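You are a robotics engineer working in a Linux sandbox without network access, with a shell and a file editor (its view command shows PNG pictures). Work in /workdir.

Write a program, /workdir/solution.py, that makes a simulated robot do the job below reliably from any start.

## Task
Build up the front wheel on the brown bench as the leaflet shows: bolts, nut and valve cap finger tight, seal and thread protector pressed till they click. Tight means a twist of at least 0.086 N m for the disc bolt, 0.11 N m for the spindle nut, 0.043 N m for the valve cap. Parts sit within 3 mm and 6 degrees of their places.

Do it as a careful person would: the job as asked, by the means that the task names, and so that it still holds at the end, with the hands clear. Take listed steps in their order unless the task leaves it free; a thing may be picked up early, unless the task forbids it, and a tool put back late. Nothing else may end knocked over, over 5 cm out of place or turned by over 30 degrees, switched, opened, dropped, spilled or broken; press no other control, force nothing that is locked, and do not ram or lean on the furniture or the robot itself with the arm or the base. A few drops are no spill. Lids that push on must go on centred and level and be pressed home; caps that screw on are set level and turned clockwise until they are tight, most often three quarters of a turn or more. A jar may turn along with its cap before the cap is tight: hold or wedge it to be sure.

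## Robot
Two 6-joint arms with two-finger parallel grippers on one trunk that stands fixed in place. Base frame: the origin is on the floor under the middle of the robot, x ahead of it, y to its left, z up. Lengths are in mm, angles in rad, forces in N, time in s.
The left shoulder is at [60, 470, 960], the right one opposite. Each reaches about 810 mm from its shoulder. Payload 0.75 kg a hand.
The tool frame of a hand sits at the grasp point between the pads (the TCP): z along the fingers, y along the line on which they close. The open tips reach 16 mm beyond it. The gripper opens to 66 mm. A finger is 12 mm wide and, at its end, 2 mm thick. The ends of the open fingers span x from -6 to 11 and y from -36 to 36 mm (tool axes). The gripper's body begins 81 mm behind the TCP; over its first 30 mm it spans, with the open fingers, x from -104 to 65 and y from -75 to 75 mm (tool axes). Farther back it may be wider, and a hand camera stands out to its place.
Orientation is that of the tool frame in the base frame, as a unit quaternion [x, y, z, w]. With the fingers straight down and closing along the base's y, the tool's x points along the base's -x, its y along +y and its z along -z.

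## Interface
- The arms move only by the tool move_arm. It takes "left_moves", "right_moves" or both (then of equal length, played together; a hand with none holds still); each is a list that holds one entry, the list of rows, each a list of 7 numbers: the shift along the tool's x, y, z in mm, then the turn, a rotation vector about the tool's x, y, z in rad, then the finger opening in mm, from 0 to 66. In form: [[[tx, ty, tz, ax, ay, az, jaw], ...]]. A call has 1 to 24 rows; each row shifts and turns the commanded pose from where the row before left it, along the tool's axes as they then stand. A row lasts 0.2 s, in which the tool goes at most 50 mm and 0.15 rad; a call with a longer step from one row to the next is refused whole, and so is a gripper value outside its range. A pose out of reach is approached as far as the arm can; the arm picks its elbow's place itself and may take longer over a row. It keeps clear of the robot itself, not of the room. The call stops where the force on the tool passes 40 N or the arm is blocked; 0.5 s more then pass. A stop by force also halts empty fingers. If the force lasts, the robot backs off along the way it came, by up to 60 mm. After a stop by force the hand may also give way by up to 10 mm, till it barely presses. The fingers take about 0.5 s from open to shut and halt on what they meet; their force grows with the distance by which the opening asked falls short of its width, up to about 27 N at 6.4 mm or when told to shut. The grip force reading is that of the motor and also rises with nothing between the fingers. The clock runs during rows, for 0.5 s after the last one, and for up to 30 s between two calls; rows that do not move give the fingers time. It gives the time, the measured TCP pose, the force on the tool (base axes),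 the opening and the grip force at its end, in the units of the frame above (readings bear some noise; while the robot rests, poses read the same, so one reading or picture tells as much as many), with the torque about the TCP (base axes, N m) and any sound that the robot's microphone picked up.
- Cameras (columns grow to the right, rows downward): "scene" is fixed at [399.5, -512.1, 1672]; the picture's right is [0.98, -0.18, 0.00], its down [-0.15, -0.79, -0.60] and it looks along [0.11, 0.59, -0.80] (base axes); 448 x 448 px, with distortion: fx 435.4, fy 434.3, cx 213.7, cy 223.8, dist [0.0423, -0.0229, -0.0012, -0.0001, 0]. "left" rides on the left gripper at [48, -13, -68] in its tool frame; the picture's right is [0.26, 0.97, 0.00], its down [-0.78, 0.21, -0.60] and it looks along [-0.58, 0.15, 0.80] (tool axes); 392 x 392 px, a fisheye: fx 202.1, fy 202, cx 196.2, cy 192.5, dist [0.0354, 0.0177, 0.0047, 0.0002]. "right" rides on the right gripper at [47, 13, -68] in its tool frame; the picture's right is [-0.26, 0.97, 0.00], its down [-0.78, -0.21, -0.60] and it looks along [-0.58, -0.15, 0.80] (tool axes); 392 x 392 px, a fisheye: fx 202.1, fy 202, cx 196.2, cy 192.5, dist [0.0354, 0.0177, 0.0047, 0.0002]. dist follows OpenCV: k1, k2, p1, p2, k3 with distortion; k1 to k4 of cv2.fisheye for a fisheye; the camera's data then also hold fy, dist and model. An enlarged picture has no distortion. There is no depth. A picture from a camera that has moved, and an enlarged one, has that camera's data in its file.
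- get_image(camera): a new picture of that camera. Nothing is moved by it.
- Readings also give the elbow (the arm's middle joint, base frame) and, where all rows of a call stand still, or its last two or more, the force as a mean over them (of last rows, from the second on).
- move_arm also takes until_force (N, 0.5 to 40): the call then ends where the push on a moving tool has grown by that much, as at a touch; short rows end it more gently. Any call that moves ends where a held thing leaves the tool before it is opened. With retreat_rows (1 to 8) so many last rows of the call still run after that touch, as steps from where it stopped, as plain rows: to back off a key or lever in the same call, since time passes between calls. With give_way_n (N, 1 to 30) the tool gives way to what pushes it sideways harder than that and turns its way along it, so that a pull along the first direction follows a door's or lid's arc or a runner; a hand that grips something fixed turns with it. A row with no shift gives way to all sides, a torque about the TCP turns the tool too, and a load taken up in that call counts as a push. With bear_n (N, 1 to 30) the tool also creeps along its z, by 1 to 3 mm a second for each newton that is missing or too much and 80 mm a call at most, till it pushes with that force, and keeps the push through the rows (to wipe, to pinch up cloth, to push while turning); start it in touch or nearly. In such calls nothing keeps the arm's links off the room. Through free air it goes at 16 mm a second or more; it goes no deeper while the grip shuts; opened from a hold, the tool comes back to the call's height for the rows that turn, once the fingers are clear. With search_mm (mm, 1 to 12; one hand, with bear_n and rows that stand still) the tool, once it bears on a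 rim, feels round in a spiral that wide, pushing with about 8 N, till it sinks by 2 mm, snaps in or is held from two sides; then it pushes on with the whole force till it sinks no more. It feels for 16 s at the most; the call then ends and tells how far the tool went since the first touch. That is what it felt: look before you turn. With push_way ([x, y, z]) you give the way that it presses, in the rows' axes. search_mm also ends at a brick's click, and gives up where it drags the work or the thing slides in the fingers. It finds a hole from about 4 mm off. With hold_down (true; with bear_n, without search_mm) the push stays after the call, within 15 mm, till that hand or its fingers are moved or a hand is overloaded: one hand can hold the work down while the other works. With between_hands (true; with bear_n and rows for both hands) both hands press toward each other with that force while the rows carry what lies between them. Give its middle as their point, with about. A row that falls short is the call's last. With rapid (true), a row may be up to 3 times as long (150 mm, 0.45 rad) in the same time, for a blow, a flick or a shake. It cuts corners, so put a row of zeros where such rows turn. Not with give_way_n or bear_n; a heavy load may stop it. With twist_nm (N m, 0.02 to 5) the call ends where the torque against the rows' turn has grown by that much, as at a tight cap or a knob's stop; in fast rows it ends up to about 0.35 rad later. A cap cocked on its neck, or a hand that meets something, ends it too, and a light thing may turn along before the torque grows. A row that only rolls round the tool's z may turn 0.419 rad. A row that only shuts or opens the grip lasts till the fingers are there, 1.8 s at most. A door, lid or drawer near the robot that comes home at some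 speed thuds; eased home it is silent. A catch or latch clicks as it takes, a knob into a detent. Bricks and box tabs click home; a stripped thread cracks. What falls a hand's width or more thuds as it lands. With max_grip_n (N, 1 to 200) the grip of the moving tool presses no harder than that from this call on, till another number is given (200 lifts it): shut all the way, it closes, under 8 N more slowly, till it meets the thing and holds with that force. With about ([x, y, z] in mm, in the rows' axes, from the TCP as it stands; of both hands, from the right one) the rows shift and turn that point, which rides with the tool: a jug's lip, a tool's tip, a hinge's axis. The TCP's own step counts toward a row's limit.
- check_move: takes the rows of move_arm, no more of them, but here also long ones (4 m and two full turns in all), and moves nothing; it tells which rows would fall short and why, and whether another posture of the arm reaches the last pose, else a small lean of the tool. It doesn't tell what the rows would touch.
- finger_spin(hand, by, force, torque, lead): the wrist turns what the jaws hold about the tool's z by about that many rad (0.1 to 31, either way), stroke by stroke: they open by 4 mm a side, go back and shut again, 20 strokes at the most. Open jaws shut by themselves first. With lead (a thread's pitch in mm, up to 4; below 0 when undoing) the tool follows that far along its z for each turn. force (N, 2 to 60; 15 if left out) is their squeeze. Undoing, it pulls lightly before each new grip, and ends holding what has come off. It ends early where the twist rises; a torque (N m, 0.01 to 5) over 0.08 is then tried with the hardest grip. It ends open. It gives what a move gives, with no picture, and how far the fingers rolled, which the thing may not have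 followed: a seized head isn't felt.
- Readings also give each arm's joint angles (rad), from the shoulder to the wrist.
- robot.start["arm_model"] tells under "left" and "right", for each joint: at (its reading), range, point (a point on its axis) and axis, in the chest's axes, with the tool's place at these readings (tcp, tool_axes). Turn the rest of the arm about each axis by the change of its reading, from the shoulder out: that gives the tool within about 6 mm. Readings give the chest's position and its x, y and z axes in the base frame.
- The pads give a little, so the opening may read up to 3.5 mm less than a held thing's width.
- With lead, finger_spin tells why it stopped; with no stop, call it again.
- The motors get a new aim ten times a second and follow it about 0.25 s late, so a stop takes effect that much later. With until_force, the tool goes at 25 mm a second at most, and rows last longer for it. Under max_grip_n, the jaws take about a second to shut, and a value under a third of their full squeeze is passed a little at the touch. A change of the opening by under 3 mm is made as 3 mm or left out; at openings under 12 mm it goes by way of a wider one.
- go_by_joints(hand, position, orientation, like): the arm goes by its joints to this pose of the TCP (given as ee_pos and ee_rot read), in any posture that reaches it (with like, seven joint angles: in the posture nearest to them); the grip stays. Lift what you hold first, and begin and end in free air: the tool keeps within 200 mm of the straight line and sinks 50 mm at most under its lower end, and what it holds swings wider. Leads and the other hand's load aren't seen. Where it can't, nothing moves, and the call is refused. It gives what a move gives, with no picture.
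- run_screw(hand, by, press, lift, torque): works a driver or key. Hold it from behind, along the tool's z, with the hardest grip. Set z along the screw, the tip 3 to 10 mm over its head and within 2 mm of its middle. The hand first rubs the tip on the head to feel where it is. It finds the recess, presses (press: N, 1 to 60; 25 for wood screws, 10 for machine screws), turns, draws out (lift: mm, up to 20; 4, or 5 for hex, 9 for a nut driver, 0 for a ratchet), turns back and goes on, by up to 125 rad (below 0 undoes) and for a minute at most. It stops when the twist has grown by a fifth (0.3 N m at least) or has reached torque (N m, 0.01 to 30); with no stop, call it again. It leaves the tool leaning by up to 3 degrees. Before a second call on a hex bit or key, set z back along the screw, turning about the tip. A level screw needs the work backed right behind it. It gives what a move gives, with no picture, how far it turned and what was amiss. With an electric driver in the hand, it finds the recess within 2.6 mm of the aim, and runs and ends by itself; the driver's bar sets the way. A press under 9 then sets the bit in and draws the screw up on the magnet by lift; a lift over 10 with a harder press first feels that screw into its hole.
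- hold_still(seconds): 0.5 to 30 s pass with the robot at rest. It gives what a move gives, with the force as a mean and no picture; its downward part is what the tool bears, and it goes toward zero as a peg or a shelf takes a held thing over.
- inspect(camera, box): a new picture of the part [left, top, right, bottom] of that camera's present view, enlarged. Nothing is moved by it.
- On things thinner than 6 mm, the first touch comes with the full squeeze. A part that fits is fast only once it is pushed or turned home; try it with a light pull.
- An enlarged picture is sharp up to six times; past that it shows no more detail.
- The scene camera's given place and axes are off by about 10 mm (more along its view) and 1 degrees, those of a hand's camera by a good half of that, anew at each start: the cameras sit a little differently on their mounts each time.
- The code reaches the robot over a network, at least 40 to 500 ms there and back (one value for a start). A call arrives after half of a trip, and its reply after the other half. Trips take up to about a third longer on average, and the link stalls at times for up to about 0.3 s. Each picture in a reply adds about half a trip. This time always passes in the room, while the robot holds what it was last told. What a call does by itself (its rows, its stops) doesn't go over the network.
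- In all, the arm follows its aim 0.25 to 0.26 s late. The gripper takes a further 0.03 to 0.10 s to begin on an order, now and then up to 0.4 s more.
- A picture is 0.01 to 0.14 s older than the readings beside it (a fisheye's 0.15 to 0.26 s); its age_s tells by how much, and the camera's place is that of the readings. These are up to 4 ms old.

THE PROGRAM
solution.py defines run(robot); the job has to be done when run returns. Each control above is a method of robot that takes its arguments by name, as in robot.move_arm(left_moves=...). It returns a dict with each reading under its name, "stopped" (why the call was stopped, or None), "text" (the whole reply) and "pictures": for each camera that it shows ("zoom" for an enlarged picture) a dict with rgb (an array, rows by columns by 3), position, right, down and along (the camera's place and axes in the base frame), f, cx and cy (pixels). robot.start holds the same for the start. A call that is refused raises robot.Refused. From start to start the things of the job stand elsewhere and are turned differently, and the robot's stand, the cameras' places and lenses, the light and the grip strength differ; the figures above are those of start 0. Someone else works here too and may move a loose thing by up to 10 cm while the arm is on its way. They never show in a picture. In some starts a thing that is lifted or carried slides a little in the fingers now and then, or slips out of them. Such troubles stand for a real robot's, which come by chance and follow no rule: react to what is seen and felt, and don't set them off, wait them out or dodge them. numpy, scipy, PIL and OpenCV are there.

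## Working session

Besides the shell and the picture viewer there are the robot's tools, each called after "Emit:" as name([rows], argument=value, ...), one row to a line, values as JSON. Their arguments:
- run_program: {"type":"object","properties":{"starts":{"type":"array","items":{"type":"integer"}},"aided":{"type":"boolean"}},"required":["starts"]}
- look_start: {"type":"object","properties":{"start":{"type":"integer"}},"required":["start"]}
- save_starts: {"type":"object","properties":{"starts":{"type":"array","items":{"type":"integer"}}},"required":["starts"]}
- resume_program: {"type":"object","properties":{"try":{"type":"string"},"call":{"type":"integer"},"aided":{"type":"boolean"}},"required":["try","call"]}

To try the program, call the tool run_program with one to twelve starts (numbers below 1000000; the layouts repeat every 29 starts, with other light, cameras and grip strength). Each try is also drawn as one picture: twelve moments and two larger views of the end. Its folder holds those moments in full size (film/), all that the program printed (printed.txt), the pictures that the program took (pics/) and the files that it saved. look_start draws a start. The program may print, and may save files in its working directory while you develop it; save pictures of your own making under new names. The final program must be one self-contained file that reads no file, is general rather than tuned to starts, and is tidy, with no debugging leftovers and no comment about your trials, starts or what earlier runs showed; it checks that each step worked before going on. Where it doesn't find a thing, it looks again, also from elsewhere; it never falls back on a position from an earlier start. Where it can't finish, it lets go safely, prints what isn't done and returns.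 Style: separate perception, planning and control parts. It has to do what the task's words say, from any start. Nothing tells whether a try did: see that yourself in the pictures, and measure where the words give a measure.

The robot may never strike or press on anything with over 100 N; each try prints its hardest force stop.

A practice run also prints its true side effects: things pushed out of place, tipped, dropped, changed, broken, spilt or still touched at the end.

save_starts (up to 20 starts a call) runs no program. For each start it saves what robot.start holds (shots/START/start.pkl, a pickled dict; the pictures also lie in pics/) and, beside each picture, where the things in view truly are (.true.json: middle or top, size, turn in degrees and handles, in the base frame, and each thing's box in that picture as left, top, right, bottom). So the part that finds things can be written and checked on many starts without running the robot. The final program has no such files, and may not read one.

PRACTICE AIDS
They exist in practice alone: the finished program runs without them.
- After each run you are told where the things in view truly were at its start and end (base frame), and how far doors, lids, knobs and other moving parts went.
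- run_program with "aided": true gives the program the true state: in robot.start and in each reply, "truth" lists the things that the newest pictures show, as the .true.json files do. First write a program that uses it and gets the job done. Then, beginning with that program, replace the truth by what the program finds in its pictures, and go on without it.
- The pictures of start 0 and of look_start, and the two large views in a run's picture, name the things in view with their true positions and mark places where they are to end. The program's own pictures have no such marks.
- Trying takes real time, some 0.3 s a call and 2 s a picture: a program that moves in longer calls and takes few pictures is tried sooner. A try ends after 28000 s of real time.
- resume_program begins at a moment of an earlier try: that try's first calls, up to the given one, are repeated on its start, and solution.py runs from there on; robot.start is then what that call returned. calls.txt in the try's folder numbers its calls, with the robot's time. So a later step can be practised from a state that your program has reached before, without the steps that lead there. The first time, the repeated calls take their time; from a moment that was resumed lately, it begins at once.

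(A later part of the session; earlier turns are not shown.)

View /tmp/m.png

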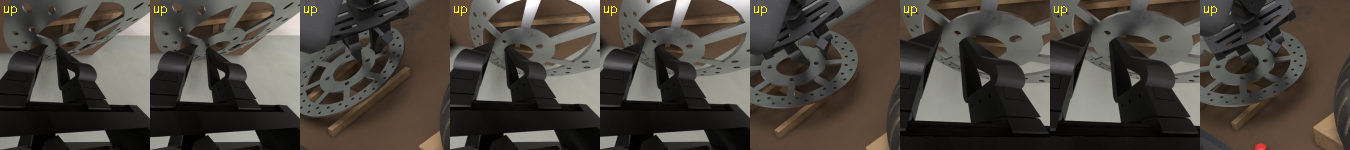

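```bash
cd /workdir && ls -la . src dev && wc -l src/* dev/*.py && cat solution.py
```

```text
.:
total 44
drwxr-xr-x  8 agent agent 4096 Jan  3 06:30 .
drwxr-xr-x 22 root  root  4096 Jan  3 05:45 ..
drwxr-xr-x  3 agent agent 4096 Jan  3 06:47 dev
-rw-r--r--  1 agent agent  662 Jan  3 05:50 mont.py
drwxr-xr-x  2 agent agent 4096 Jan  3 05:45 pics
drwxr-xr-x 29 agent agent 4096 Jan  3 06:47 runs
drwxr-xr-x 31 agent agent 4096 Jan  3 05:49 shots
-rw-r--r--  1 agent agent 1428 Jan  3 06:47 solution.py
drwxr-xr-x  2 agent agent 4096 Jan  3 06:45 src
drwxr-xr-x  3 agent agent 4096 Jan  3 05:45 start0

dev:
total 100
drwxr-xr-x 3 agent agent 4096 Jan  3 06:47 .
drwxr-xr-x 8 agent agent 4096 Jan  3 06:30 ..
drwxr-xr-x 2 agent agent 4096 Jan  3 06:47 __pycache__
-rw-r--r-- 1 agent agent  785 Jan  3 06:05 cal.pkl
-rw-r--r-- 1 agent agent 2286 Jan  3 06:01 cal1.py
-rw-r--r-- 1 agent agent 2856 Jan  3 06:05 cal2.py
-rw-r--r-- 1 agent agent 2273 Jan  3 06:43 core.py
-rw-r--r-- 1 agent agent 1853 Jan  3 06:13 exp008.py
-rw-r--r-- 1 agent agent 2006 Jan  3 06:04 fing1.py
-rw-r--r-- 1 agent agent 3060 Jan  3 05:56 fit0.py
-rw-r--r-- 1 agent agent  904 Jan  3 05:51 geo0.py
-rw-r--r-- 1 agent agent 5316 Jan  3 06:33 hand1.py
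-rw-r--r-- 1 agent agent 1998 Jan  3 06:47 hand2.py
-rw-r--r-- 1 agent agent 1469 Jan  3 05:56 hub1.py
-rw-r--r-- 1 agent agent  845 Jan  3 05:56 hub2.py
-rw-r--r-- 1 agent agent 1273 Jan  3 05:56 kin1.py
-rw-r--r-- 1 agent agent 5289 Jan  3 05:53 lib0.py
-rw-r--r-- 1 agent agent 2266 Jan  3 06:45 meas1.py
-rw-r--r-- 1 agent agent 5114 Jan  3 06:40 plan1.py
-rw-r--r-- 1 agent agent  407 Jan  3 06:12 show.py
-rw-r--r-- 1 agent agent  620 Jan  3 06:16 st1.py
-rw-r--r-- 1 agent agent 1203 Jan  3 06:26 st2.py

src:
total 60
drwxr-xr-x 2 agent agent  4096 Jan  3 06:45 .
drwxr-xr-x 8 agent agent  4096 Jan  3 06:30 ..
-rw-r--r-- 1 agent agent  4582 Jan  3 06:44 a_geometry.py
-rw-r--r-- 1 agent agent   697 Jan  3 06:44 b_parts.py
-rw-r--r-- 1 agent agent 11324 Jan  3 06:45 c_vision.py
-rw-r--r-- 1 agent agent   522 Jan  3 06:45 c_wshapes.py
-rw-r--r-- 1 agent agent  5798 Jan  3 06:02 d_calib.py
-rw-r--r-- 1 agent agent  6928 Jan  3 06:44 f_plan.py
-rw-r--r-- 1 agent agent  6152 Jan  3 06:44 g_arm.py
  156 src/a_geometry.py
   14 src/b_parts.py
  238 src/c_vision.py
   16 src/c_wshapes.py
  118 src/d_calib.py
  144 src/f_plan.py
  127 src/g_arm.py
   30 dev/cal1.py
   41 dev/cal2.py
   31 dev/core.py
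   24 dev/exp008.py
   36 dev/fing1.py
   53 dev/fit0.py
   20 dev/geo0.py
   73 dev/hand1.py
   27 dev/hand2.py
   27 dev/hub1.py
   18 dev/hub2.py
   24 dev/kin1.py
   98 dev/lib0.py
   41 dev/meas1.py
   76 dev/plan1.py
    8 dev/show.py
    9 dev/st1.py
   16 dev/st2.py
 1465 total
import sys; sys.path.insert(0,'/workdir/dev')
from hand2 import *
def run(robot):
    L,R,room,hub=setup(robot,['tube','bearing','seal'])
    D=pose(rot_z(6*DEG),[373.8,677.4,759.5]);first=True
    for tau,gz,lean in ((0,3,15),(15,7,15),(15,8.5,35)):
        G=np.array([3.4,0,gz]);a=heading(D[:3,0])-22.5*DEG;C=D[:3,3]+41.2*level(a)-1.75*UP
        T=turned(hand_pose(C,a+np.pi/2,lean*DEG,G),from_rotvec(-tau*DEG*level(a+np.pi/2)),C);print(L.linkage.joints(T),T[:3,2])
        back=-T[:3,2];L.jaw=33
        if first: L.travel(shifted(T,35*back));first=False
        L.settle(shifted(T,22*back),G);L.move(T,step=4);L.settle(T,G,1,1,3);print('in',L.at(G)-C,L.force)
        print(L.grip(0),L.r['left_grip_force']);held=inverse(L.tool)@D;lag=L.lag.copy()
        def rep(tag):
            E=L.tool@held;p=L.zoom(E[:3,3],100,tag);f=search_shape(p,DISC_SHAPE,[turned(E,from_rotvec(-t*DEG*level(a+np.pi/2)+u*DEG*level(a)),L.at(G)+8*level(a)) for t in range(-12,30,3) for u in(-8,-4,0,4,8)],3,[3,3,3,.1,.1,.05]);v=f.pose[:3,2];print(tag,L.width,L.force,tr(L.truth,'brake'),round(f.support,2),'tilt',v@level(a)/DEG,v@level(a+np.pi/2)/DEG);return f
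        if L.shift(55*UP,step=4,push=6*UP): break
        rep('up');L.wait(8);f=rep('up');scene(robot,L.at(),130,'up')
        L.move(shifted(T,2*UP),step=3);L.grip(33);L.shift(40*back);p=L.zoom(D[:3,3],100,'x');D=search_shape(p,DISC_SHAPE,[D],10,[3,3,.3,.003,.003,.1]).pose
    dump()
```

```bash
cd /workdir && cat src/a_geometry.py src/b_parts.py src/c_vision.py src/c_wshapes.py
```

```text
"""Builds up the front wheel on the bench as its leaflet shows."""
from dataclasses import dataclass, field
from itertools import product, takewhile

import cv2
import numpy as np
from scipy.spatial.transform import Rotation

# =====================================================================================
# Geometry (mm, rad; poses are 4 x 4 matrices)
# =====================================================================================

DEG = np.pi / 180
UP = np.array([0.0, 0.0, 1.0])


def rot_x(a):
    c, s = np.cos(a), np.sin(a)
    return np.array([[1, 0, 0], [0, c, -s], [0, s, c]])


def rot_y(a):
    c, s = np.cos(a), np.sin(a)
    return np.array([[c, 0, s], [0, 1, 0], [-s, 0, c]])


def rot_z(a):
    c, s = np.cos(a), np.sin(a)
    return np.array([[c, -s, 0], [s, c, 0], [0, 0, 1]])


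def from_rotvec(v):
    return cv2.Rodrigues(np.array(v, float))[0]


def to_rotvec(rot):
    return Rotation.from_matrix(rot).as_rotvec()


def pose(rot=np.eye(3), at=(0, 0, 0)):
    out = np.eye(4)
    out[:3, :3], out[:3, 3] = rot, at
    return out


def inverse(frame):
    return pose(frame[:3, :3].T, -frame[:3, :3].T @ frame[:3, 3])


def apply(frame, points):
    return np.asarray(points, float) @ frame[:3, :3].T + frame[:3, 3]


def shifted(frame, by):
    return pose(frame[:3, :3], frame[:3, 3] + by)


def turned(frame, rot, about):
    return pose(rot @ frame[:3, :3], about + rot @ (frame[:3, 3] - about))


def nudged(frame, twist):
    """The frame after a small shift and turn along its own axes."""
    return frame @ pose(from_rotvec(twist[3:]), twist[:3])


def twist_between(a, b):
    step = inverse(a) @ b
    return np.r_[step[:3, 3], to_rotvec(step[:3, :3])]


def adjoint(frame):
    """Carries a twist from the frame's own axes into those of its parent."""
    rot, out = frame[:3, :3], np.zeros((6, 6))
    out[:3, :3] = out[3:, 3:] = rot
    out[:3, 3:] = np.cross(frame[:3, 3], rot.T).T
    return out


def length(v):
    return np.linalg.norm(v, axis=-1)


def unit(v):
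    return v / (length(v)[..., None] + 1e-12)


def heading(v):
    return np.arctan2(v[1], v[0])


def level(angle):
    """Level unit vectors with these headings."""
    return np.stack([np.cos(angle), np.sin(angle), np.zeros_like(angle, float)], -1)


def wrap(angle, period=2 * np.pi):
    return (angle + period / 2) % period - period / 2


def tilt_of(frame):
    return np.arccos(np.clip(frame[2, 2], -1, 1))


def tool_axes(yaw, lean=0.0):
    """Fingers down, closing level, their tips leaning toward the heading yaw."""
    return rot_z(yaw) @ rot_y(np.pi - lean)


class Linkage:
    """Kinematics of one arm: waist, shoulder, elbow and a ball wrist."""
    UPPER = np.array([59.55, 0.0, 300.0])
    FOREARM = 300.0
    HAND = 199.8
    CRANK = np.arctan2(UPPER[0], UPPER[2])

    def __init__(self, shoulder):
        self.shoulder = np.array(shoulder, float)

    def frames(self, q):
        """The tool's pose, and a point on each joint's axis with that axis."""
        waist = rot_z(q[0])
        upper = waist @ rot_y(q[1])
        fore = upper @ rot_y(q[2] - np.pi / 2)
        rolled = fore @ rot_x(q[3])
        bent = rolled @ rot_y(q[4])
        elbow = self.shoulder + upper @ self.UPPER
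        wrist = elbow + fore[:, 0] * self.FOREARM
        tool = pose(bent @ rot_x(q[5]) @ rot_y(np.pi / 2), wrist + bent[:, 0] * self.HAND)
        points = np.array([self.shoulder, self.shoulder, elbow, wrist, wrist, wrist])
        axes = np.array([UP, upper[:, 1], fore[:, 1], fore[:, 0], rolled[:, 1], bent[:, 0]])
        return tool, points, axes

    def tool(self, q):
        return self.frames(q)[0]

    def jacobian(self, q, at):
        _, points, axes = self.frames(q)
        return np.vstack([np.cross(axes, at - points).T, axes.T])

    def wrist(self, tool):
        """The wrist's place as seen from the shoulder."""
        return tool[:3, 3] - tool[:3, 2] * self.HAND - self.shoulder

    def joints(self, tool):
        a, b, w = length(self.UPPER), self.FOREARM, self.wrist(tool)
        bend = np.arccos(np.clip((w @ w - a * a - b * b) / (2 * a * b), -1, 1))
        waist = heading(w)
        lift = (np.arctan2(length(w[:2]), w[2]) - self.CRANK
                - np.arctan2(b * np.sin(bend), a + b * np.cos(bend)))
        fore = rot_z(waist) @ rot_y(lift + bend + self.CRANK - np.pi / 2)
        m = fore.T @ tool[:3, :3] @ rot_y(-np.pi / 2)
        return np.array([waist, lift, bend + self.CRANK, np.arctan2(m[1, 0], -m[2, 0]),
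                         np.arccos(np.clip(m[0, 0], -1, 1)), np.arctan2(m[0, 1], m[0, 2])])


# =====================================================================================
# The workplace and the kit (heights over the floor; all else is measured from the spindle)
# =====================================================================================

BENCH, FLANGE, SPIGOT, SPINDLE_TOP = 740.0, 865.0, 869.0, 910.0
BOLT_HOLES = np.array([(28, -28, 0), (28, 28, 0), (-28, -28, 0), (-28, 28, 0)], float)
DISC_THICKNESS = 3.5
DISC_TOP = FLANGE + DISC_THICKNESS

# Points of the hand, in the tool's frame.
TIP = np.array([3.4, 0.0, 15.4])      # between the middles of the fingertips
TOE = np.array([8.2, 0.0, 16.3])      # between those of their corners that a lean brings lowest


# =====================================================================================
# Perception: pictures, and fitting the known shapes to their edges
# =====================================================================================

class Picture:
    """A picture with its lens. `camera` is the best known pose, `reported` the robot's own."""

    def __init__(self, data):
        self.data, self.rgb = data, data["rgb"]
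        u, _, v = np.linalg.svd(np.c_[data["right"], data["down"], data["along"]])
        self.reported = self.camera = pose(u @ v, data["position"])
        self.size = self.rgb.shape[1]
        self.tone = cv2.GaussianBlur(16 * np.sqrt(self.rgb.astype(np.float32) + 5), (0, 0), 0.8)
        self.free = np.zeros(self.rgb.shape[:2], np.float32)
        self.free[2:-2, 2:-2] = 1

    def lens(self, points):
        """Pixels of points that are given in the camera's own axes."""
        d = self.data
        xy = points[..., :2] / np.maximum(points[..., 2:], 1e-3)
        if d.get("model") == "fisheye":
            angle = np.arctan2(length(points[..., :2]), points[..., 2])[..., None]
            xy = unit(points[..., :2]) * angle * np.polyval([*d["dist"][::-1], 1], angle ** 2)
        elif "dist" in d:
            k1, k2, _, _, k3 = d["dist"]
            xy = xy * np.polyval([k3, k2, k1, 1], np.minimum(length(xy) ** 2, 1))[..., None]
        return xy * [d["f"], d.get("fy", d["f"])] + [d["cx"], d["cy"]]

    def pixels(self, points):
        return self.lens(apply(inverse(self.camera), points))

    def at_height(self, pixel, z):
        """Where the ray through a pixel of an enlarged picture meets the level z."""
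        d = self.data
        ray = self.camera[:3, :3] @ [pixel[0] - d["cx"], pixel[1] - d["cy"], d["f"]]
        return self.camera[:3, 3] + ray * (z - self.camera[2, 3]) / ray[2]

    def scale_at(self, point):
        """Pixels to the mm."""
        return self.data["f"] / max(apply(inverse(self.camera), point)[2], 1.0)

    def hide(self, points, margin=2):
        """Leaves out what the hull of these points covers."""
        hull = cv2.convexHull(np.clip(self.pixels(points), -9000, 9000).astype(np.int32))
        cv2.fillConvexPoly(self.free, hull, 0)
        cv2.polylines(self.free, [hull], True, 0, 2 * margin + 1)

    @staticmethod
    def sample(layer, pixels):
        flat = np.clip(pixels, -9, 9000).astype(np.float32).reshape(-1, pixels.shape[-2], 2)
        out = [cv2.remap(layer, flat[i:i + 30000], None, cv2.INTER_LINEAR,
                         borderMode=cv2.BORDER_REPLICATE) for i in range(0, len(flat), 30000)]
        return np.concatenate(out).reshape(pixels.shape[:-1] + layer.shape[2:])

    def contrast(self, pixels, normals, gap=1.0):
        """Size of the step in colour across each of these edge points."""
        step = (self.sample(self.tone, pixels + gap * normals)
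                - self.sample(self.tone, pixels - gap * normals))
        return colour_step(step) * self.sample(self.free, pixels)

    def colour(self, points):
        """Median colour at those of the points that are in view, or None."""
        pixels = self.pixels(points)
        seen = self.sample(self.free, pixels) > 0.5
        if seen.mean() < 0.25:
            return None
        return np.median(self.sample(self.rgb, pixels)[seen], axis=0)


def colour_step(step):
    """Size of a difference in tone, with a change of hue counting more than one of shade."""
    grey = step.mean(-1)
    return np.sqrt(grey ** 2 + 3 * ((step - grey[..., None]) ** 2).mean(-1))


@dataclass
class Shape:
    """The edges by which a thing is known, in its own frame, and what may hide them."""
    edges: np.ndarray = field(default_factory=lambda: np.zeros((0, 6)))
    walls: tuple = ()
    solids: tuple = ()

    def __add__(self, other):
        return Shape(np.vstack([self.edges, other.edges]), self.walls + other.walls,
                     self.solids + other.solids)

    def seen_from(self, eye):
        """Points and directions of the edges and outlines that show from there."""
        edges = [self.edges]
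        for x, y, radius, low, high in self.walls:
            toward = eye[:2] - [x, y]
            spread = np.arccos(min(radius / length(toward), 1))
            for side in (-spread, spread):
                foot = radius * level(heading(toward) + side) + [x, y, 0]
                edges.append(line(foot + low * UP, foot + high * UP).edges)
        edges = np.vstack(edges)
        points, sight = edges[:, :3], eye - edges[:, :3]
        shown = np.ones(len(edges), bool)
        for x, y, radius, low, high in self.solids:
            ends = np.sort((np.array([low + 0.2, high - 0.2]) - points[:, 2:])
                           / (sight[:, 2:] + 1e-9)).clip(0, 1)
            to_axis = [x, y] - points[:, :2]
            t = ((to_axis * sight[:, :2]).sum(1) / (length(sight[:, :2]) ** 2 + 1e-9))
            gap = length(to_axis - t.clip(ends[:, 0], ends[:, 1])[:, None] * sight[:, :2])
            shown &= (gap > radius - 0.15) | (ends[:, 0] == ends[:, 1])
        return edges[shown, :3], edges[shown, 3:]


def line(a, b, spacing=1.5):
    a, b = np.array(a, float), np.array(b, float)
    count = max(2, int(length(b - a) / spacing))
    t = (np.arange(count)[:, None] + 1) / (count + 1)
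    return Shape(np.hstack([a + t * (b - a), np.tile(unit(b - a), (count, 1))]))


def ring(radius, z, at=(0, 0), count=None):
    angles = np.linspace(0, 2 * np.pi, count or int(16 + 2 * radius), endpoint=False)
    return Shape(np.hstack([radius * level(angles) + [at[0], at[1], z], level(angles + np.pi / 2)]))


def arc(radius, start, end, count=6):
    angles = np.linspace(start, end, count)
    return Shape(np.hstack([radius * level(angles), level(angles + np.pi / 2)]))


def polygon(corners, spacing=1.5):
    return sum((line(a, b, spacing) for a, b in zip(corners, np.roll(corners, -1, 0))), Shape())


def hexagon(across, z):
    """Its flats face along y."""
    return polygon(across / np.sqrt(3) * level(np.arange(6) * 60 * DEG) + z * UP, 1.2)


def solid(radius, low, high, at=(0, 0)):
    return Shape(solids=((at[0], at[1], radius, low, high),))


def wall(radius, low, high, at=(0, 0)):
    return Shape(walls=((at[0], at[1], radius, low, high),)) + solid(radius, low, high, at)


@dataclass
class Fit:
    """A shape matched in a picture: its pose, the same from the camera, and how sure it is."""
    pose: np.ndarray
    from_camera: np.ndarray
    information: np.ndarray
    support: float
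    in_view: float

    def good(self, support=0.6, in_view=0.4):
        return self.support >= support and self.in_view >= in_view


def outline(picture, shape, from_camera):
    """The shape's points that face the camera, their pixels and the edges' normals there."""
    points, along = shape.seen_from(inverse(from_camera)[:3, 3])
    pixels = picture.lens(apply(from_camera, points))
    tangents = unit(picture.lens(apply(from_camera, points + 0.05 * along)) - pixels)
    return points, pixels, tangents[:, ::-1] * [1, -1]


def nearest_edges(picture, pixels, normals, reach):
    """For each point the distance to the likeliest edge along its normal, and a weight."""
    half = np.ceil(2.5 * reach) + 2
    offsets = np.arange(-half, half + 0.1, 0.5)
    probes = pixels[:, None] + offsets[:, None] * normals[:, None]
    tones = picture.sample(picture.tone, probes)
    slope = colour_step(tones[:, 2:] - tones[:, :-2])
    before, here, after, offsets = slope[:, :-2], slope[:, 1:-1], slope[:, 2:], offsets[2:-2]
    peaks = (here > before) & (here >= after) & (here > 2.5)
    peaks &= picture.sample(picture.free, probes)[:, 2:-2] > 0.99
    score = peaks * np.minimum(here, 25) * np.exp(-0.5 * (offsets / reach) ** 2)
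    best = np.arange(len(pixels)), score.argmax(1)
    bend = np.minimum(before[best] - 2 * here[best] + after[best], -1e-6)
    found = score[best] > 0
    distance = offsets[best[1]] + 0.25 * (before[best] - after[best]) / bend
    return np.where(found, distance, 0), found * np.minimum(here[best] / 10, 1)


def fit_shape(picture, shape, guess, slack, reaches=(3, 2, 2, 1.5, 1, 1)):
    """Moves the shape from a guess onto the picture's edges; slack is the guess's spread."""
    start = from_camera = inverse(picture.camera) @ guess
    prior = np.diag(1 / np.square(slack))
    for reach in reaches:
        points, pixels, normals = outline(picture, shape, from_camera)
        free = picture.sample(picture.free, pixels) > 0.5 if len(points) else np.zeros(1, bool)
        if free.sum() < 8:
            return Fit(guess, start, np.zeros((6, 6)), 0.0, 0.0)
        points, pixels, normals = points[free], pixels[free], normals[free]
        distance, weight = nearest_edges(picture, pixels, normals, reach)
        pull = np.stack([((picture.lens(apply(from_camera, points + 0.01 * axis)) - pixels)
                          * normals).sum(1) / 0.01 for axis in np.eye(3)], 1)
        slopes = np.hstack([pull, np.cross(points, pull)])
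        step, drift = np.zeros(6), twist_between(start, from_camera)
        for _ in range(4):
            trust = weight / (1 + ((distance - slopes @ step) / (0.5 * reach)) ** 2) / reach ** 2
            information = slopes.T @ (slopes * trust[:, None])
            step = np.linalg.solve(information + prior,
                                   slopes.T @ (trust * distance) - prior @ drift)
        from_camera = nudged(from_camera, step)
    found = picture.camera @ from_camera
    limit = max(0.8, 0.25 * picture.scale_at(found[:3, 3]))
    on_edge = (weight > 0.3) & (np.abs(distance - slopes @ step) < limit)
    return Fit(found, from_camera, information, on_edge.mean(), free.mean())


def sweep_shape(picture, shape, guesses, reach, gap=1.5, keep=1):
    """Slides each guess level by up to reach mm; gives the poses that lie best on edges."""
    found = []
    for guess in guesses:
        points, pixels, normals = outline(picture, shape, inverse(picture.camera) @ guess)
        if not len(points):
            continue
        thin = slice(None, None, max(1, len(points) // 70))
        middle = apply(guess, [0, 0, np.median(points[:, 2])])
        half = min(reach * picture.scale_at(middle), picture.size / 2)
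        steps = np.arange(-np.ceil(half / gap), np.ceil(half / gap) + 1) * gap
        shifts = np.stack(np.meshgrid(steps, steps), -1).reshape(-1, 2)
        shifts = shifts[length(shifts) <= half + gap]
        contrast = picture.contrast(pixels[thin] + shifts[:, None], normals[thin], gap)
        score = (contrast / (contrast + 15)).mean(1)
        for _ in range(keep):
            best = score.argmax()
            place = picture.at_height(picture.pixels(middle) + shifts[best], middle[2])
            found.append((score[best], shifted(guess, place - middle)))
            score[length(shifts - shifts[best]) < 4 * gap] = 0
    return [guess for _, guess in sorted(found, key=lambda item: -item[0])]


def search_shape(picture, shape, guesses, reach, slack, tries=4, gap=2.0):
    """The best fit of a shape within reach mm of any of the guesses."""
    starts = sweep_shape(picture, shape, guesses, reach, gap, keep=2)[:tries] or guesses[:1]
    fits = [fit_shape(picture, shape, start, slack) for start in starts]
    return max(fits, key=lambda fit: fit.support * min(fit.in_view, 0.6))


def disc_shape():
    """The disc's upper face."""
    shape = ring(28.65, 0, count=48) + ring(109.85, 0, count=48)
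    for hole in BOLT_HOLES:
        shape += ring(4.2, 0, hole, 12)
    for spoke in np.arange(8) * 45 * DEG:
        shape += arc(54.9, spoke + 10 * DEG, spoke + 35 * DEG)
        shape += arc(82.5, spoke + 8 * DEG, spoke + 37 * DEG)
        for side in (-5.95, 5.95):
            shape += line(rot_z(spoke) @ [57, side, 0], rot_z(spoke) @ [80, side, 0], 4)
    return shape


DISC_SHAPE = disc_shape()
```

```bash
cd /workdir && cat src/d_calib.py src/f_plan.py src/g_arm.py
```

```text
# =====================================================================================
# Perception: calibration of the arms and their cameras on the things they see
# =====================================================================================

@dataclass
class Sighting:
    side: str
    joints: np.ndarray
    landmark: object
    from_camera: np.ndarray
    information: np.ndarray


class Calibration:
    """Offsets of the joints' readings, the cameras' mounts and the landmarks, solved together.

    For each arm the unknowns are six joint offsets, the twist of its camera on the mount and the
    give of four joints under the arm's weight. A sighting without landmark is of the fingers.
    """
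    SPREAD = np.r_[np.array([0.7, 0.7, 0.8, 2, 2, 2]) * DEG, 5, 5, 8, np.full(3, 0.7 * DEG),
                   np.array([0.03, 0.05, 0.2, 0.15]) * DEG]
    EXPECTED = np.r_[np.zeros(12), np.array([0, 0, -0.25, -0.13]) * DEG]
    JITTER = np.diag(np.r_[np.full(3, 0.2), np.full(3, 0.08 * DEG)] ** 2)

    def __init__(self, linkages, mounts):
        self.linkages, self.mounts = linkages, mounts
        self.errors = {side: self.EXPECTED.copy() for side in linkages}
        self.landmarks, self.priors, self.sightings = {}, {}, []

    def weight_torques(self, side, q):
        """What the arm's own weight asks of the four joints after the waist, in N m."""
        tool, points, axes = self.linkages[side].frames(q)
        centres = np.array([0.3 * points[1] + 0.7 * points[2], 0.4 * points[2] + 0.6 * points[3],
                            points[3] + 85 * tool[:3, 2] - 8 * tool[:3, 0]])
        borne = np.array([[8, 7.5, 10], [0, 7.5, 10], [0, 0, 10], [0, 0, 10]]) / 1000
        moments = borne @ centres - borne.sum(1)[:, None] * points[1:5]
        return axes[1:5, 1] * moments[:, 0] - axes[1:5, 0] * moments[:, 1]

    def offsets(self, side, q):
        errors = self.errors[side]
        return errors[:6] + np.r_[0, errors[12:] * self.weight_torques(side, q), 0]

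    def true_tool(self, side, q):
        return self.linkages[side].tool(q + self.offsets(side, q))

    def joints_for(self, side, tool):
        """The readings of the joints at which the tool truly has this pose."""
        q = self.linkages[side].joints(tool)
        return q - self.offsets(side, q)

    def mount(self, side):
        return nudged(self.mounts[side], self.errors[side][6:12])

    def joints_at(self, side, picture):
        return self.linkages[side].joints(picture.reported @ inverse(self.mounts[side]))

    def new_landmark(self, guess, spread):
        key = len(self.landmarks)
        self.landmarks[key], self.priors[key] = guess, (guess, np.array(spread, float))
        return key

    def add(self, side, picture, landmark, fit, size_doubt=0.0):
        information = fit.information
        if landmark is not None:
            depth = np.r_[inverse(fit.from_camera)[:3, 3], 0, 0, 0] * size_doubt
            doubt = self.JITTER + np.outer(depth, depth)
            information = information @ np.linalg.inv(np.eye(6) + doubt @ information)
        self.sightings.append(Sighting(side, self.joints_at(side, picture), landmark,
                                       fit.from_camera, information))
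        for _ in range(3):
            self.improve()

    def misfit(self, sighting):
        """The twist from a landmark to where it was seen, and its slopes by the arm's errors."""
        side, q = sighting.side, sighting.joints
        slopes = np.zeros((6, len(self.SPREAD)))
        slopes[:, 6:12] = adjoint(inverse(sighting.from_camera))
        seen = self.mount(side) @ sighting.from_camera
        if sighting.landmark is None:
            return twist_between(np.eye(4), seen), slopes
        seen = self.true_tool(side, q) @ seen
        own_axes = np.kron(np.eye(2), seen[:3, :3].T)
        slopes[:, :6] = own_axes @ self.linkages[side].jacobian(q, seen[:3, 3])
        slopes[:, 12:] = slopes[:, 1:5] * self.weight_torques(side, q)
        return twist_between(self.landmarks[sighting.landmark], seen), slopes

    def improve(self):
        """One Gauss-Newton step in which sightings that disagree count for less."""
        n = len(self.SPREAD)
        columns = {side: np.arange(n) + n * i for i, side in enumerate(self.errors)}
        columns.update({key: np.arange(6) + 2 * n + 6 * key for key in self.landmarks})
        spread = np.concatenate([self.SPREAD] * 2 + [s for _, s in self.priors.values()])
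        drift = np.concatenate([e - self.EXPECTED for e in self.errors.values()]
                               + [twist_between(self.priors[key][0], now)
                                  for key, now in self.landmarks.items()])
        terms = []
        for sighting in self.sightings:
            misfit, slopes = self.misfit(sighting)
            used = columns[sighting.side]
            if sighting.landmark is not None:
                used = np.r_[used, columns[sighting.landmark]]
                slopes = np.hstack([slopes, -np.eye(6)])
            terms.append((used, misfit, slopes, sighting.information))
        step = None
        for _ in range(3):
            normal, pull = np.diag(spread ** -2), drift / spread ** 2
            for used, misfit, slopes, information in terms:
                left = np.zeros(6) if step is None else misfit + slopes @ step[used]
                weighted = slopes.T @ information / (1 + left @ information @ left / 25)
                normal[np.ix_(used, used)] += weighted @ slopes
                pull[used] += weighted @ misfit
            step = -np.linalg.solve(normal, pull)
        for side in self.errors:
            self.errors[side] += step[columns[side]]
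        for key in self.landmarks:
            self.landmarks[key] = nudged(self.landmarks[key], step[columns[key]])


# =====================================================================================
# Planning: postures and routes that keep clear of the room
# =====================================================================================

JOINT_LOW = np.array([-3.0, -1.7, 0.33, -2.3, 0.2, -2.9])
JOINT_HIGH = np.array([3.0, 1.19, 2.9, 2.3, 2.1, 2.9])


def hand_points(opening):
    """Points on the hand's skin, in the tool's frame; the fingertips come first."""
    points = []
    for z, back, front, inner, outer in [(16, -2, 8.6, 0, 2), (8, -5, 11.5, 0.5, 5.5),
                                         (0, -8, 14.5, 1, 9), (-8, -10.5, 17.5, 1, 12.5),
                                         (-16, -13, 20, 1, 16), (-30, -19, 26, 2, 23),
                                         (-45, -24, 31, 3, 32), (-60, -28, 34, 3, 42),
                                         (-81, -28, 34, 0, 42)]:
        points += [(x, side * (opening / 2 + y), z) for x in (back, (back + front) / 2, front)
                   for y in (inner, outer) for side in (-1, 1)]
    points += product((-35, 45), (-56, -28, 0, 28, 56), (-81, -111))
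    points += product((66,), (-30, 0, 30), (-80, -105))
    points += product((50,), (-25, 0, 25), (-62,))
    points += product((-104, -70), (-23, 0, 23), (-81, -125))
    points += product((-35, 35), (-35, 35), (-150, -200))
    return np.array(points, float)


def box_gap(points, low, high):
    out = np.maximum(np.array(low) - points, points - np.array(high))
    return length(np.maximum(out, 0)) + np.minimum(out.max(-1), 0)


def post_gap(points, x, y, radius, top):
    out = np.stack([length(points[..., :2] - [x, y]) - radius, points[..., 2] - top], -1)
    return length(np.maximum(out, 0)) + np.minimum(out.max(-1), 0)


def hand_pose(place, yaw, lean, point=TOE):
    """The tool's pose that brings a point of the hand to this place."""
    axes = tool_axes(yaw, lean)
    return pose(axes, np.asarray(place, float) - axes @ point)


def poses_between(a, b, count):
    turn = to_rotvec(a[:3, :3].T @ b[:3, :3])
    start, way = apply(a, TIP), apply(b, TIP) - apply(a, TIP)
    steps = [(a[:3, :3] @ from_rotvec(turn * t), t) for t in np.arange(1, count + 1) / count]
    return [pose(axes, start + way * t - axes @ TIP) for axes, t in steps]


class Room:
    """What the arms have to keep clear of. Loose things are lists of upright posts."""

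    def __init__(self):
        self.hub = None
        self.posts = {}

    def gap(self, points, ignore=()):
        """Distance from each point to the nearest obstacle."""
        gaps = [box_gap(points, (-900, -612, 0), (184, 612, 837))]
        if "bench" not in ignore:
            gaps.append(points[..., 2] - BENCH)
        if self.hub is None:
            return np.minimum(gaps[0], box_gap(points, (250, -900, 0), (2000, 900, SPINDLE_TOP)))
        own = points - [self.hub[0], self.hub[1], 0]
        radius = length(own[..., :2])
        gaps += [np.hypot(radius - 245, own[..., 2] - 810) - 41,                # tyre
                 post_gap(own, 0, 0, 215, 835),                                 # rim and spokes
                 box_gap(own, (-232, -224, 0), (232, 224, 771)),                # wheel stand
                 box_gap(own, (143, -2000, 0), (900, 2000, 902)),               # shelf
                 box_gap(own, (150, -330, 0), (900, 330, 1200)),                # leaflet
                 box_gap(own, (-2000, 565, 0), (900, 2000, 2000)),              # wall
                 box_gap(own, (-340, -2000, 0), (900, -560, 765))]              # the next bench
        gaps += [post_gap(points, *post) for name, posts in self.posts.items()
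                 if name not in ignore for post in posts]
        return np.min(gaps, 0)


class Planner:
    """Finds the postures and routes of one arm."""

    def __init__(self, linkage, room):
        self.linkage, self.room = linkage, room

    def bearing_of(self, place):
        return heading(np.asarray(place) - self.linkage.shoulder)

    def reaches(self, tool):
        q = self.linkage.joints(tool)
        return bool(np.all(q > JOINT_LOW) and np.all(q < JOINT_HIGH))

    def strain(self, tool):
        """Grows as the arm nears its full stretch, or the wrist is straight or wound up."""
        q = self.linkage.joints(tool)
        return (4 * max(0, 0.75 - q[2]) + 6 * max(0, 0.5 - q[4]) + 0.4 * abs(q[3])
                + 0.4 * abs(q[5]))

    def clearance(self, tool, opening, ignore=(), load=()):
        """The least distance of the hand, its load and the forearm from the room."""
        skin = np.vstack([hand_points(opening), np.reshape(load, (-1, 3))])
        _, points, _ = self.linkage.frames(self.linkage.joints(tool))
        gaps = self.room.gap(np.vstack([apply(tool, skin), np.linspace(points[2], points[3], 5)]),
                             ignore)
        return min(gaps[:-5].min(), gaps[-5:].min() - 40)

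    def lifted(self, tool, by):
        """The pose that much higher, drawn in as far as the arm's reach demands."""
        tool = shifted(tool, by * UP)
        wrist = self.linkage.wrist(tool)
        excess = length(wrist[:2]) - np.sqrt(max(595 ** 2 - wrist[2] ** 2, 0))
        return shifted(tool, -max(excess, 0) * level(heading(wrist)))

    def swing(self, a, b, step):
        """Postures from one pose to another with every joint moving evenly."""
        qa, qb = self.linkage.joints(a), self.linkage.joints(b)
        marks = [self.linkage.tool(q) for q in np.linspace(qa, qb, 5)]
        hops = [twist_between(*pair) for pair in zip(marks, marks[1:])]
        count = 4 * max(max(length(hop[:3]) / step, length(hop[3:]) / 0.11) for hop in hops)
        count = int(max(count, np.abs(qb - qa).max() / 0.15)) + 1
        return [self.linkage.tool(q) for q in np.linspace(qa, qb, count + 1)[1:]]

    def route(self, start, goal, opening, load=(), step=35):
        """Poses that lead up, across and down, no higher than it takes to keep clear."""
        def least_gap(path):
            return min(self.clearance(tool, opening, load=load) for tool in path)

        def leg(a, b):
            return poses_between(a, b, int(np.ceil(length(b[:3, 3] - a[:3, 3]) / (0.6 * step))))

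        best = -np.inf, self.swing(start, goal, step)
        for height in np.arange(min(start[2, 3], goal[2, 3]), 1120, 25):
            above = [self.lifted(tool, height - tool[2, 3]) if height > tool[2, 3] + 1 else tool
                     for tool in (start, goal)]
            up, down = leg(start, above[0]), leg(goal, above[1])
            up, down = ([end] + list(takewhile(self.reaches, way))
                        for end, way in ((start, up), (goal, down)))
            across = self.swing(up[-1], down[-1], step)
            gap = least_gap([up[-1]] + across)
            if gap > best[0] + 1:
                best = gap, up[1:] + across + down[-2::-1]
            if gap > 28:
                break
        return best[1]


# =====================================================================================
# Control: one soft arm
# =====================================================================================

class Arm:
    """Moves one hand to true poses, allowing for its joints' friction, sag and give."""
    PLAY = np.array([2.5, 11, 6, 3, 4, 5]) * 1e-3       # rad by which friction holds a joint back
    GIVE = np.array([14.5, 4.1, 3.2, 19, 11, 90]) * 1e-3    # rad to the N m
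    OPEN = 66.0

    def __init__(self, robot, side, calibration, planner):
        self.robot, self.side, self.calibration, self.planner = robot, side, calibration, planner
        self.linkage = planner.linkage
        self.jaw, self.load, self.sounds = self.OPEN, (), []
        self.lag, self.way, self.push = np.zeros(6), np.zeros(6), np.zeros(3)
        self.read(robot.start)
        self.aim, self.goal = self.linkage.tool(self.joints), self.tool

    def read(self, reply):
        def reading(name):
            return np.array(reply[f"{self.side}_{name}"], float)

        axes = Rotation.from_quat(reading("ee_rot")).as_matrix()
        self.joints = self.linkage.joints(pose(axes, reading("ee_pos")))
        self.force, self.torque = reading("wrist_force"), reading("wrist_torque")
        self.width = float(reading("gripper_width"))
        if reply.get("heard"):
            self.sounds.append(str(reply["heard"]))
        return reply

    @property
    def tool(self):
        return self.calibration.true_tool(self.side, self.joints)

    def at(self, point=TOE):
        return apply(self.tool, point)

    def send(self, aims, jaws=None, **options):
        """Plays commanded poses as rows; tells why that was stopped, or None."""
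        rows, before = [], self.aim
        for aim, jaw in zip(aims, jaws or [self.jaw] * len(aims)):
            hop = twist_between(before, aim)
            count = int(max(length(hop[:3]) / 45, length(hop[3:]) / 0.14)) + 1
            for step in poses_between(before, aim, count):
                rows.append((step, [float(v) for v in (*twist_between(before, step), jaw)]))
                before = step
        for first in range(0, len(rows), 24):
            batch = rows[first:first + 24]
            moves = {f"{self.side}_moves": [[row for _, row in batch]]}
            reply = self.read(self.robot.move_arm(**moves, **options))
            self.aim, self.jaw = batch[-1][0], batch[-1][1][6]
            if reply["stopped"] or "out of reach" in reply["text"] or "bear_n" in options:
                self.rest()
            if reply["stopped"] or "out of reach" in reply["text"]:
                return reply["stopped"] or "out of reach"
        return None

    def rest(self):
        """Takes the present pose as the commanded one, which a stop leaves unknown."""
        self.aim = self.linkage.tool(self.joints + self.lag)
        quaternion = Rotation.from_matrix(self.aim[:3, :3]).as_quat()
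        try:
            self.read(self.robot.go_by_joints(hand=self.side, position=self.aim[:3, 3].tolist(),
                                              orientation=quaternion.tolist()))
        except self.robot.Refused:
            self.aim = self.linkage.tool(self.joints)
        self.goal, self.way, self.push = self.tool, np.zeros(6), np.zeros(3)

    def aims_for(self, tools, pushes, point=TOE):
        """The commands under which the tool passes these poses and presses with these forces."""
        aims, before = [], self.joints
        for tool, push in zip(tools, pushes):
            q = self.calibration.joints_for(self.side, tool)
            self.way = np.clip(self.way + (q - before) / 0.004, -1, 1)
            levers = self.linkage.jacobian(q, apply(self.linkage.tool(q), point))[:3] / 1000
            aims.append(self.linkage.tool(q + self.lag + self.PLAY * self.way
                                          + self.GIVE * (push @ levers)))
            before, self.goal, self.push = q, tool, np.array(push, float)
        return aims

    def follow(self, tools, push=(0, 0, 0), point=TOE, **options):
        """Goes through the poses, a row for each, while the push changes by 5 N a row."""
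        change = np.array(push, float) - self.push
        rise = int(np.ceil(length(change) / 5))
        tools = list(tools) + [tools[-1]] * max(0, rise - len(tools))
        pushes = [self.push + change * min(1, (i + 1) / max(rise, 1)) for i in range(len(tools))]
        return self.send(self.aims_for(tools, pushes, point), **options)

    def move(self, tool, step=12.0, **options):
        """Goes straight, by so many mm a row."""
        hop = twist_between(self.goal, tool)
        count = int(max(length(hop[:3]) / step, length(hop[3:]) / 0.08)) + 1
        return self.follow(poses_between(self.goal, tool, count), **options)

    def shift(self, by, **options):
        return self.move(shifted(self.goal, by), **options)

    def travel(self, tool, step=35.0):
        """Goes there round what is in the way."""
        return self.follow(self.planner.route(self.goal, tool, max(self.jaw, self.width),
                                              self.load, step))

    def settle(self, tool, point=TOE, side=0.7, height=1.2, tries=12):
        """Corrects the command, in free air, till the point is that near to its place."""
        for attempt in range(tries):
            self.way *= attempt == 0
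            if self.move(tool):
                return False
            miss = self.at(point) - apply(tool, point)
            if (length(miss[:2]) < side and abs(miss[2]) < height
                    and length(twist_between(self.tool, tool)[3:]) < 1 * DEG):
                return True
            self.learn(max(0.25, 0.8 / (1 + 0.6 * attempt)))
        return False

    def learn(self, gain):
        miss = self.calibration.joints_for(self.side, self.goal) - self.joints
        self.lag += gain * np.clip(miss, -0.04, 0.04)

    def grip(self, opening, **options):
        self.send([self.aim], [float(np.clip(opening, 0, self.OPEN))], **options)
        return self.width

    def wait(self, seconds=0.5):
        self.read(self.robot.hold_still(seconds=seconds))
```

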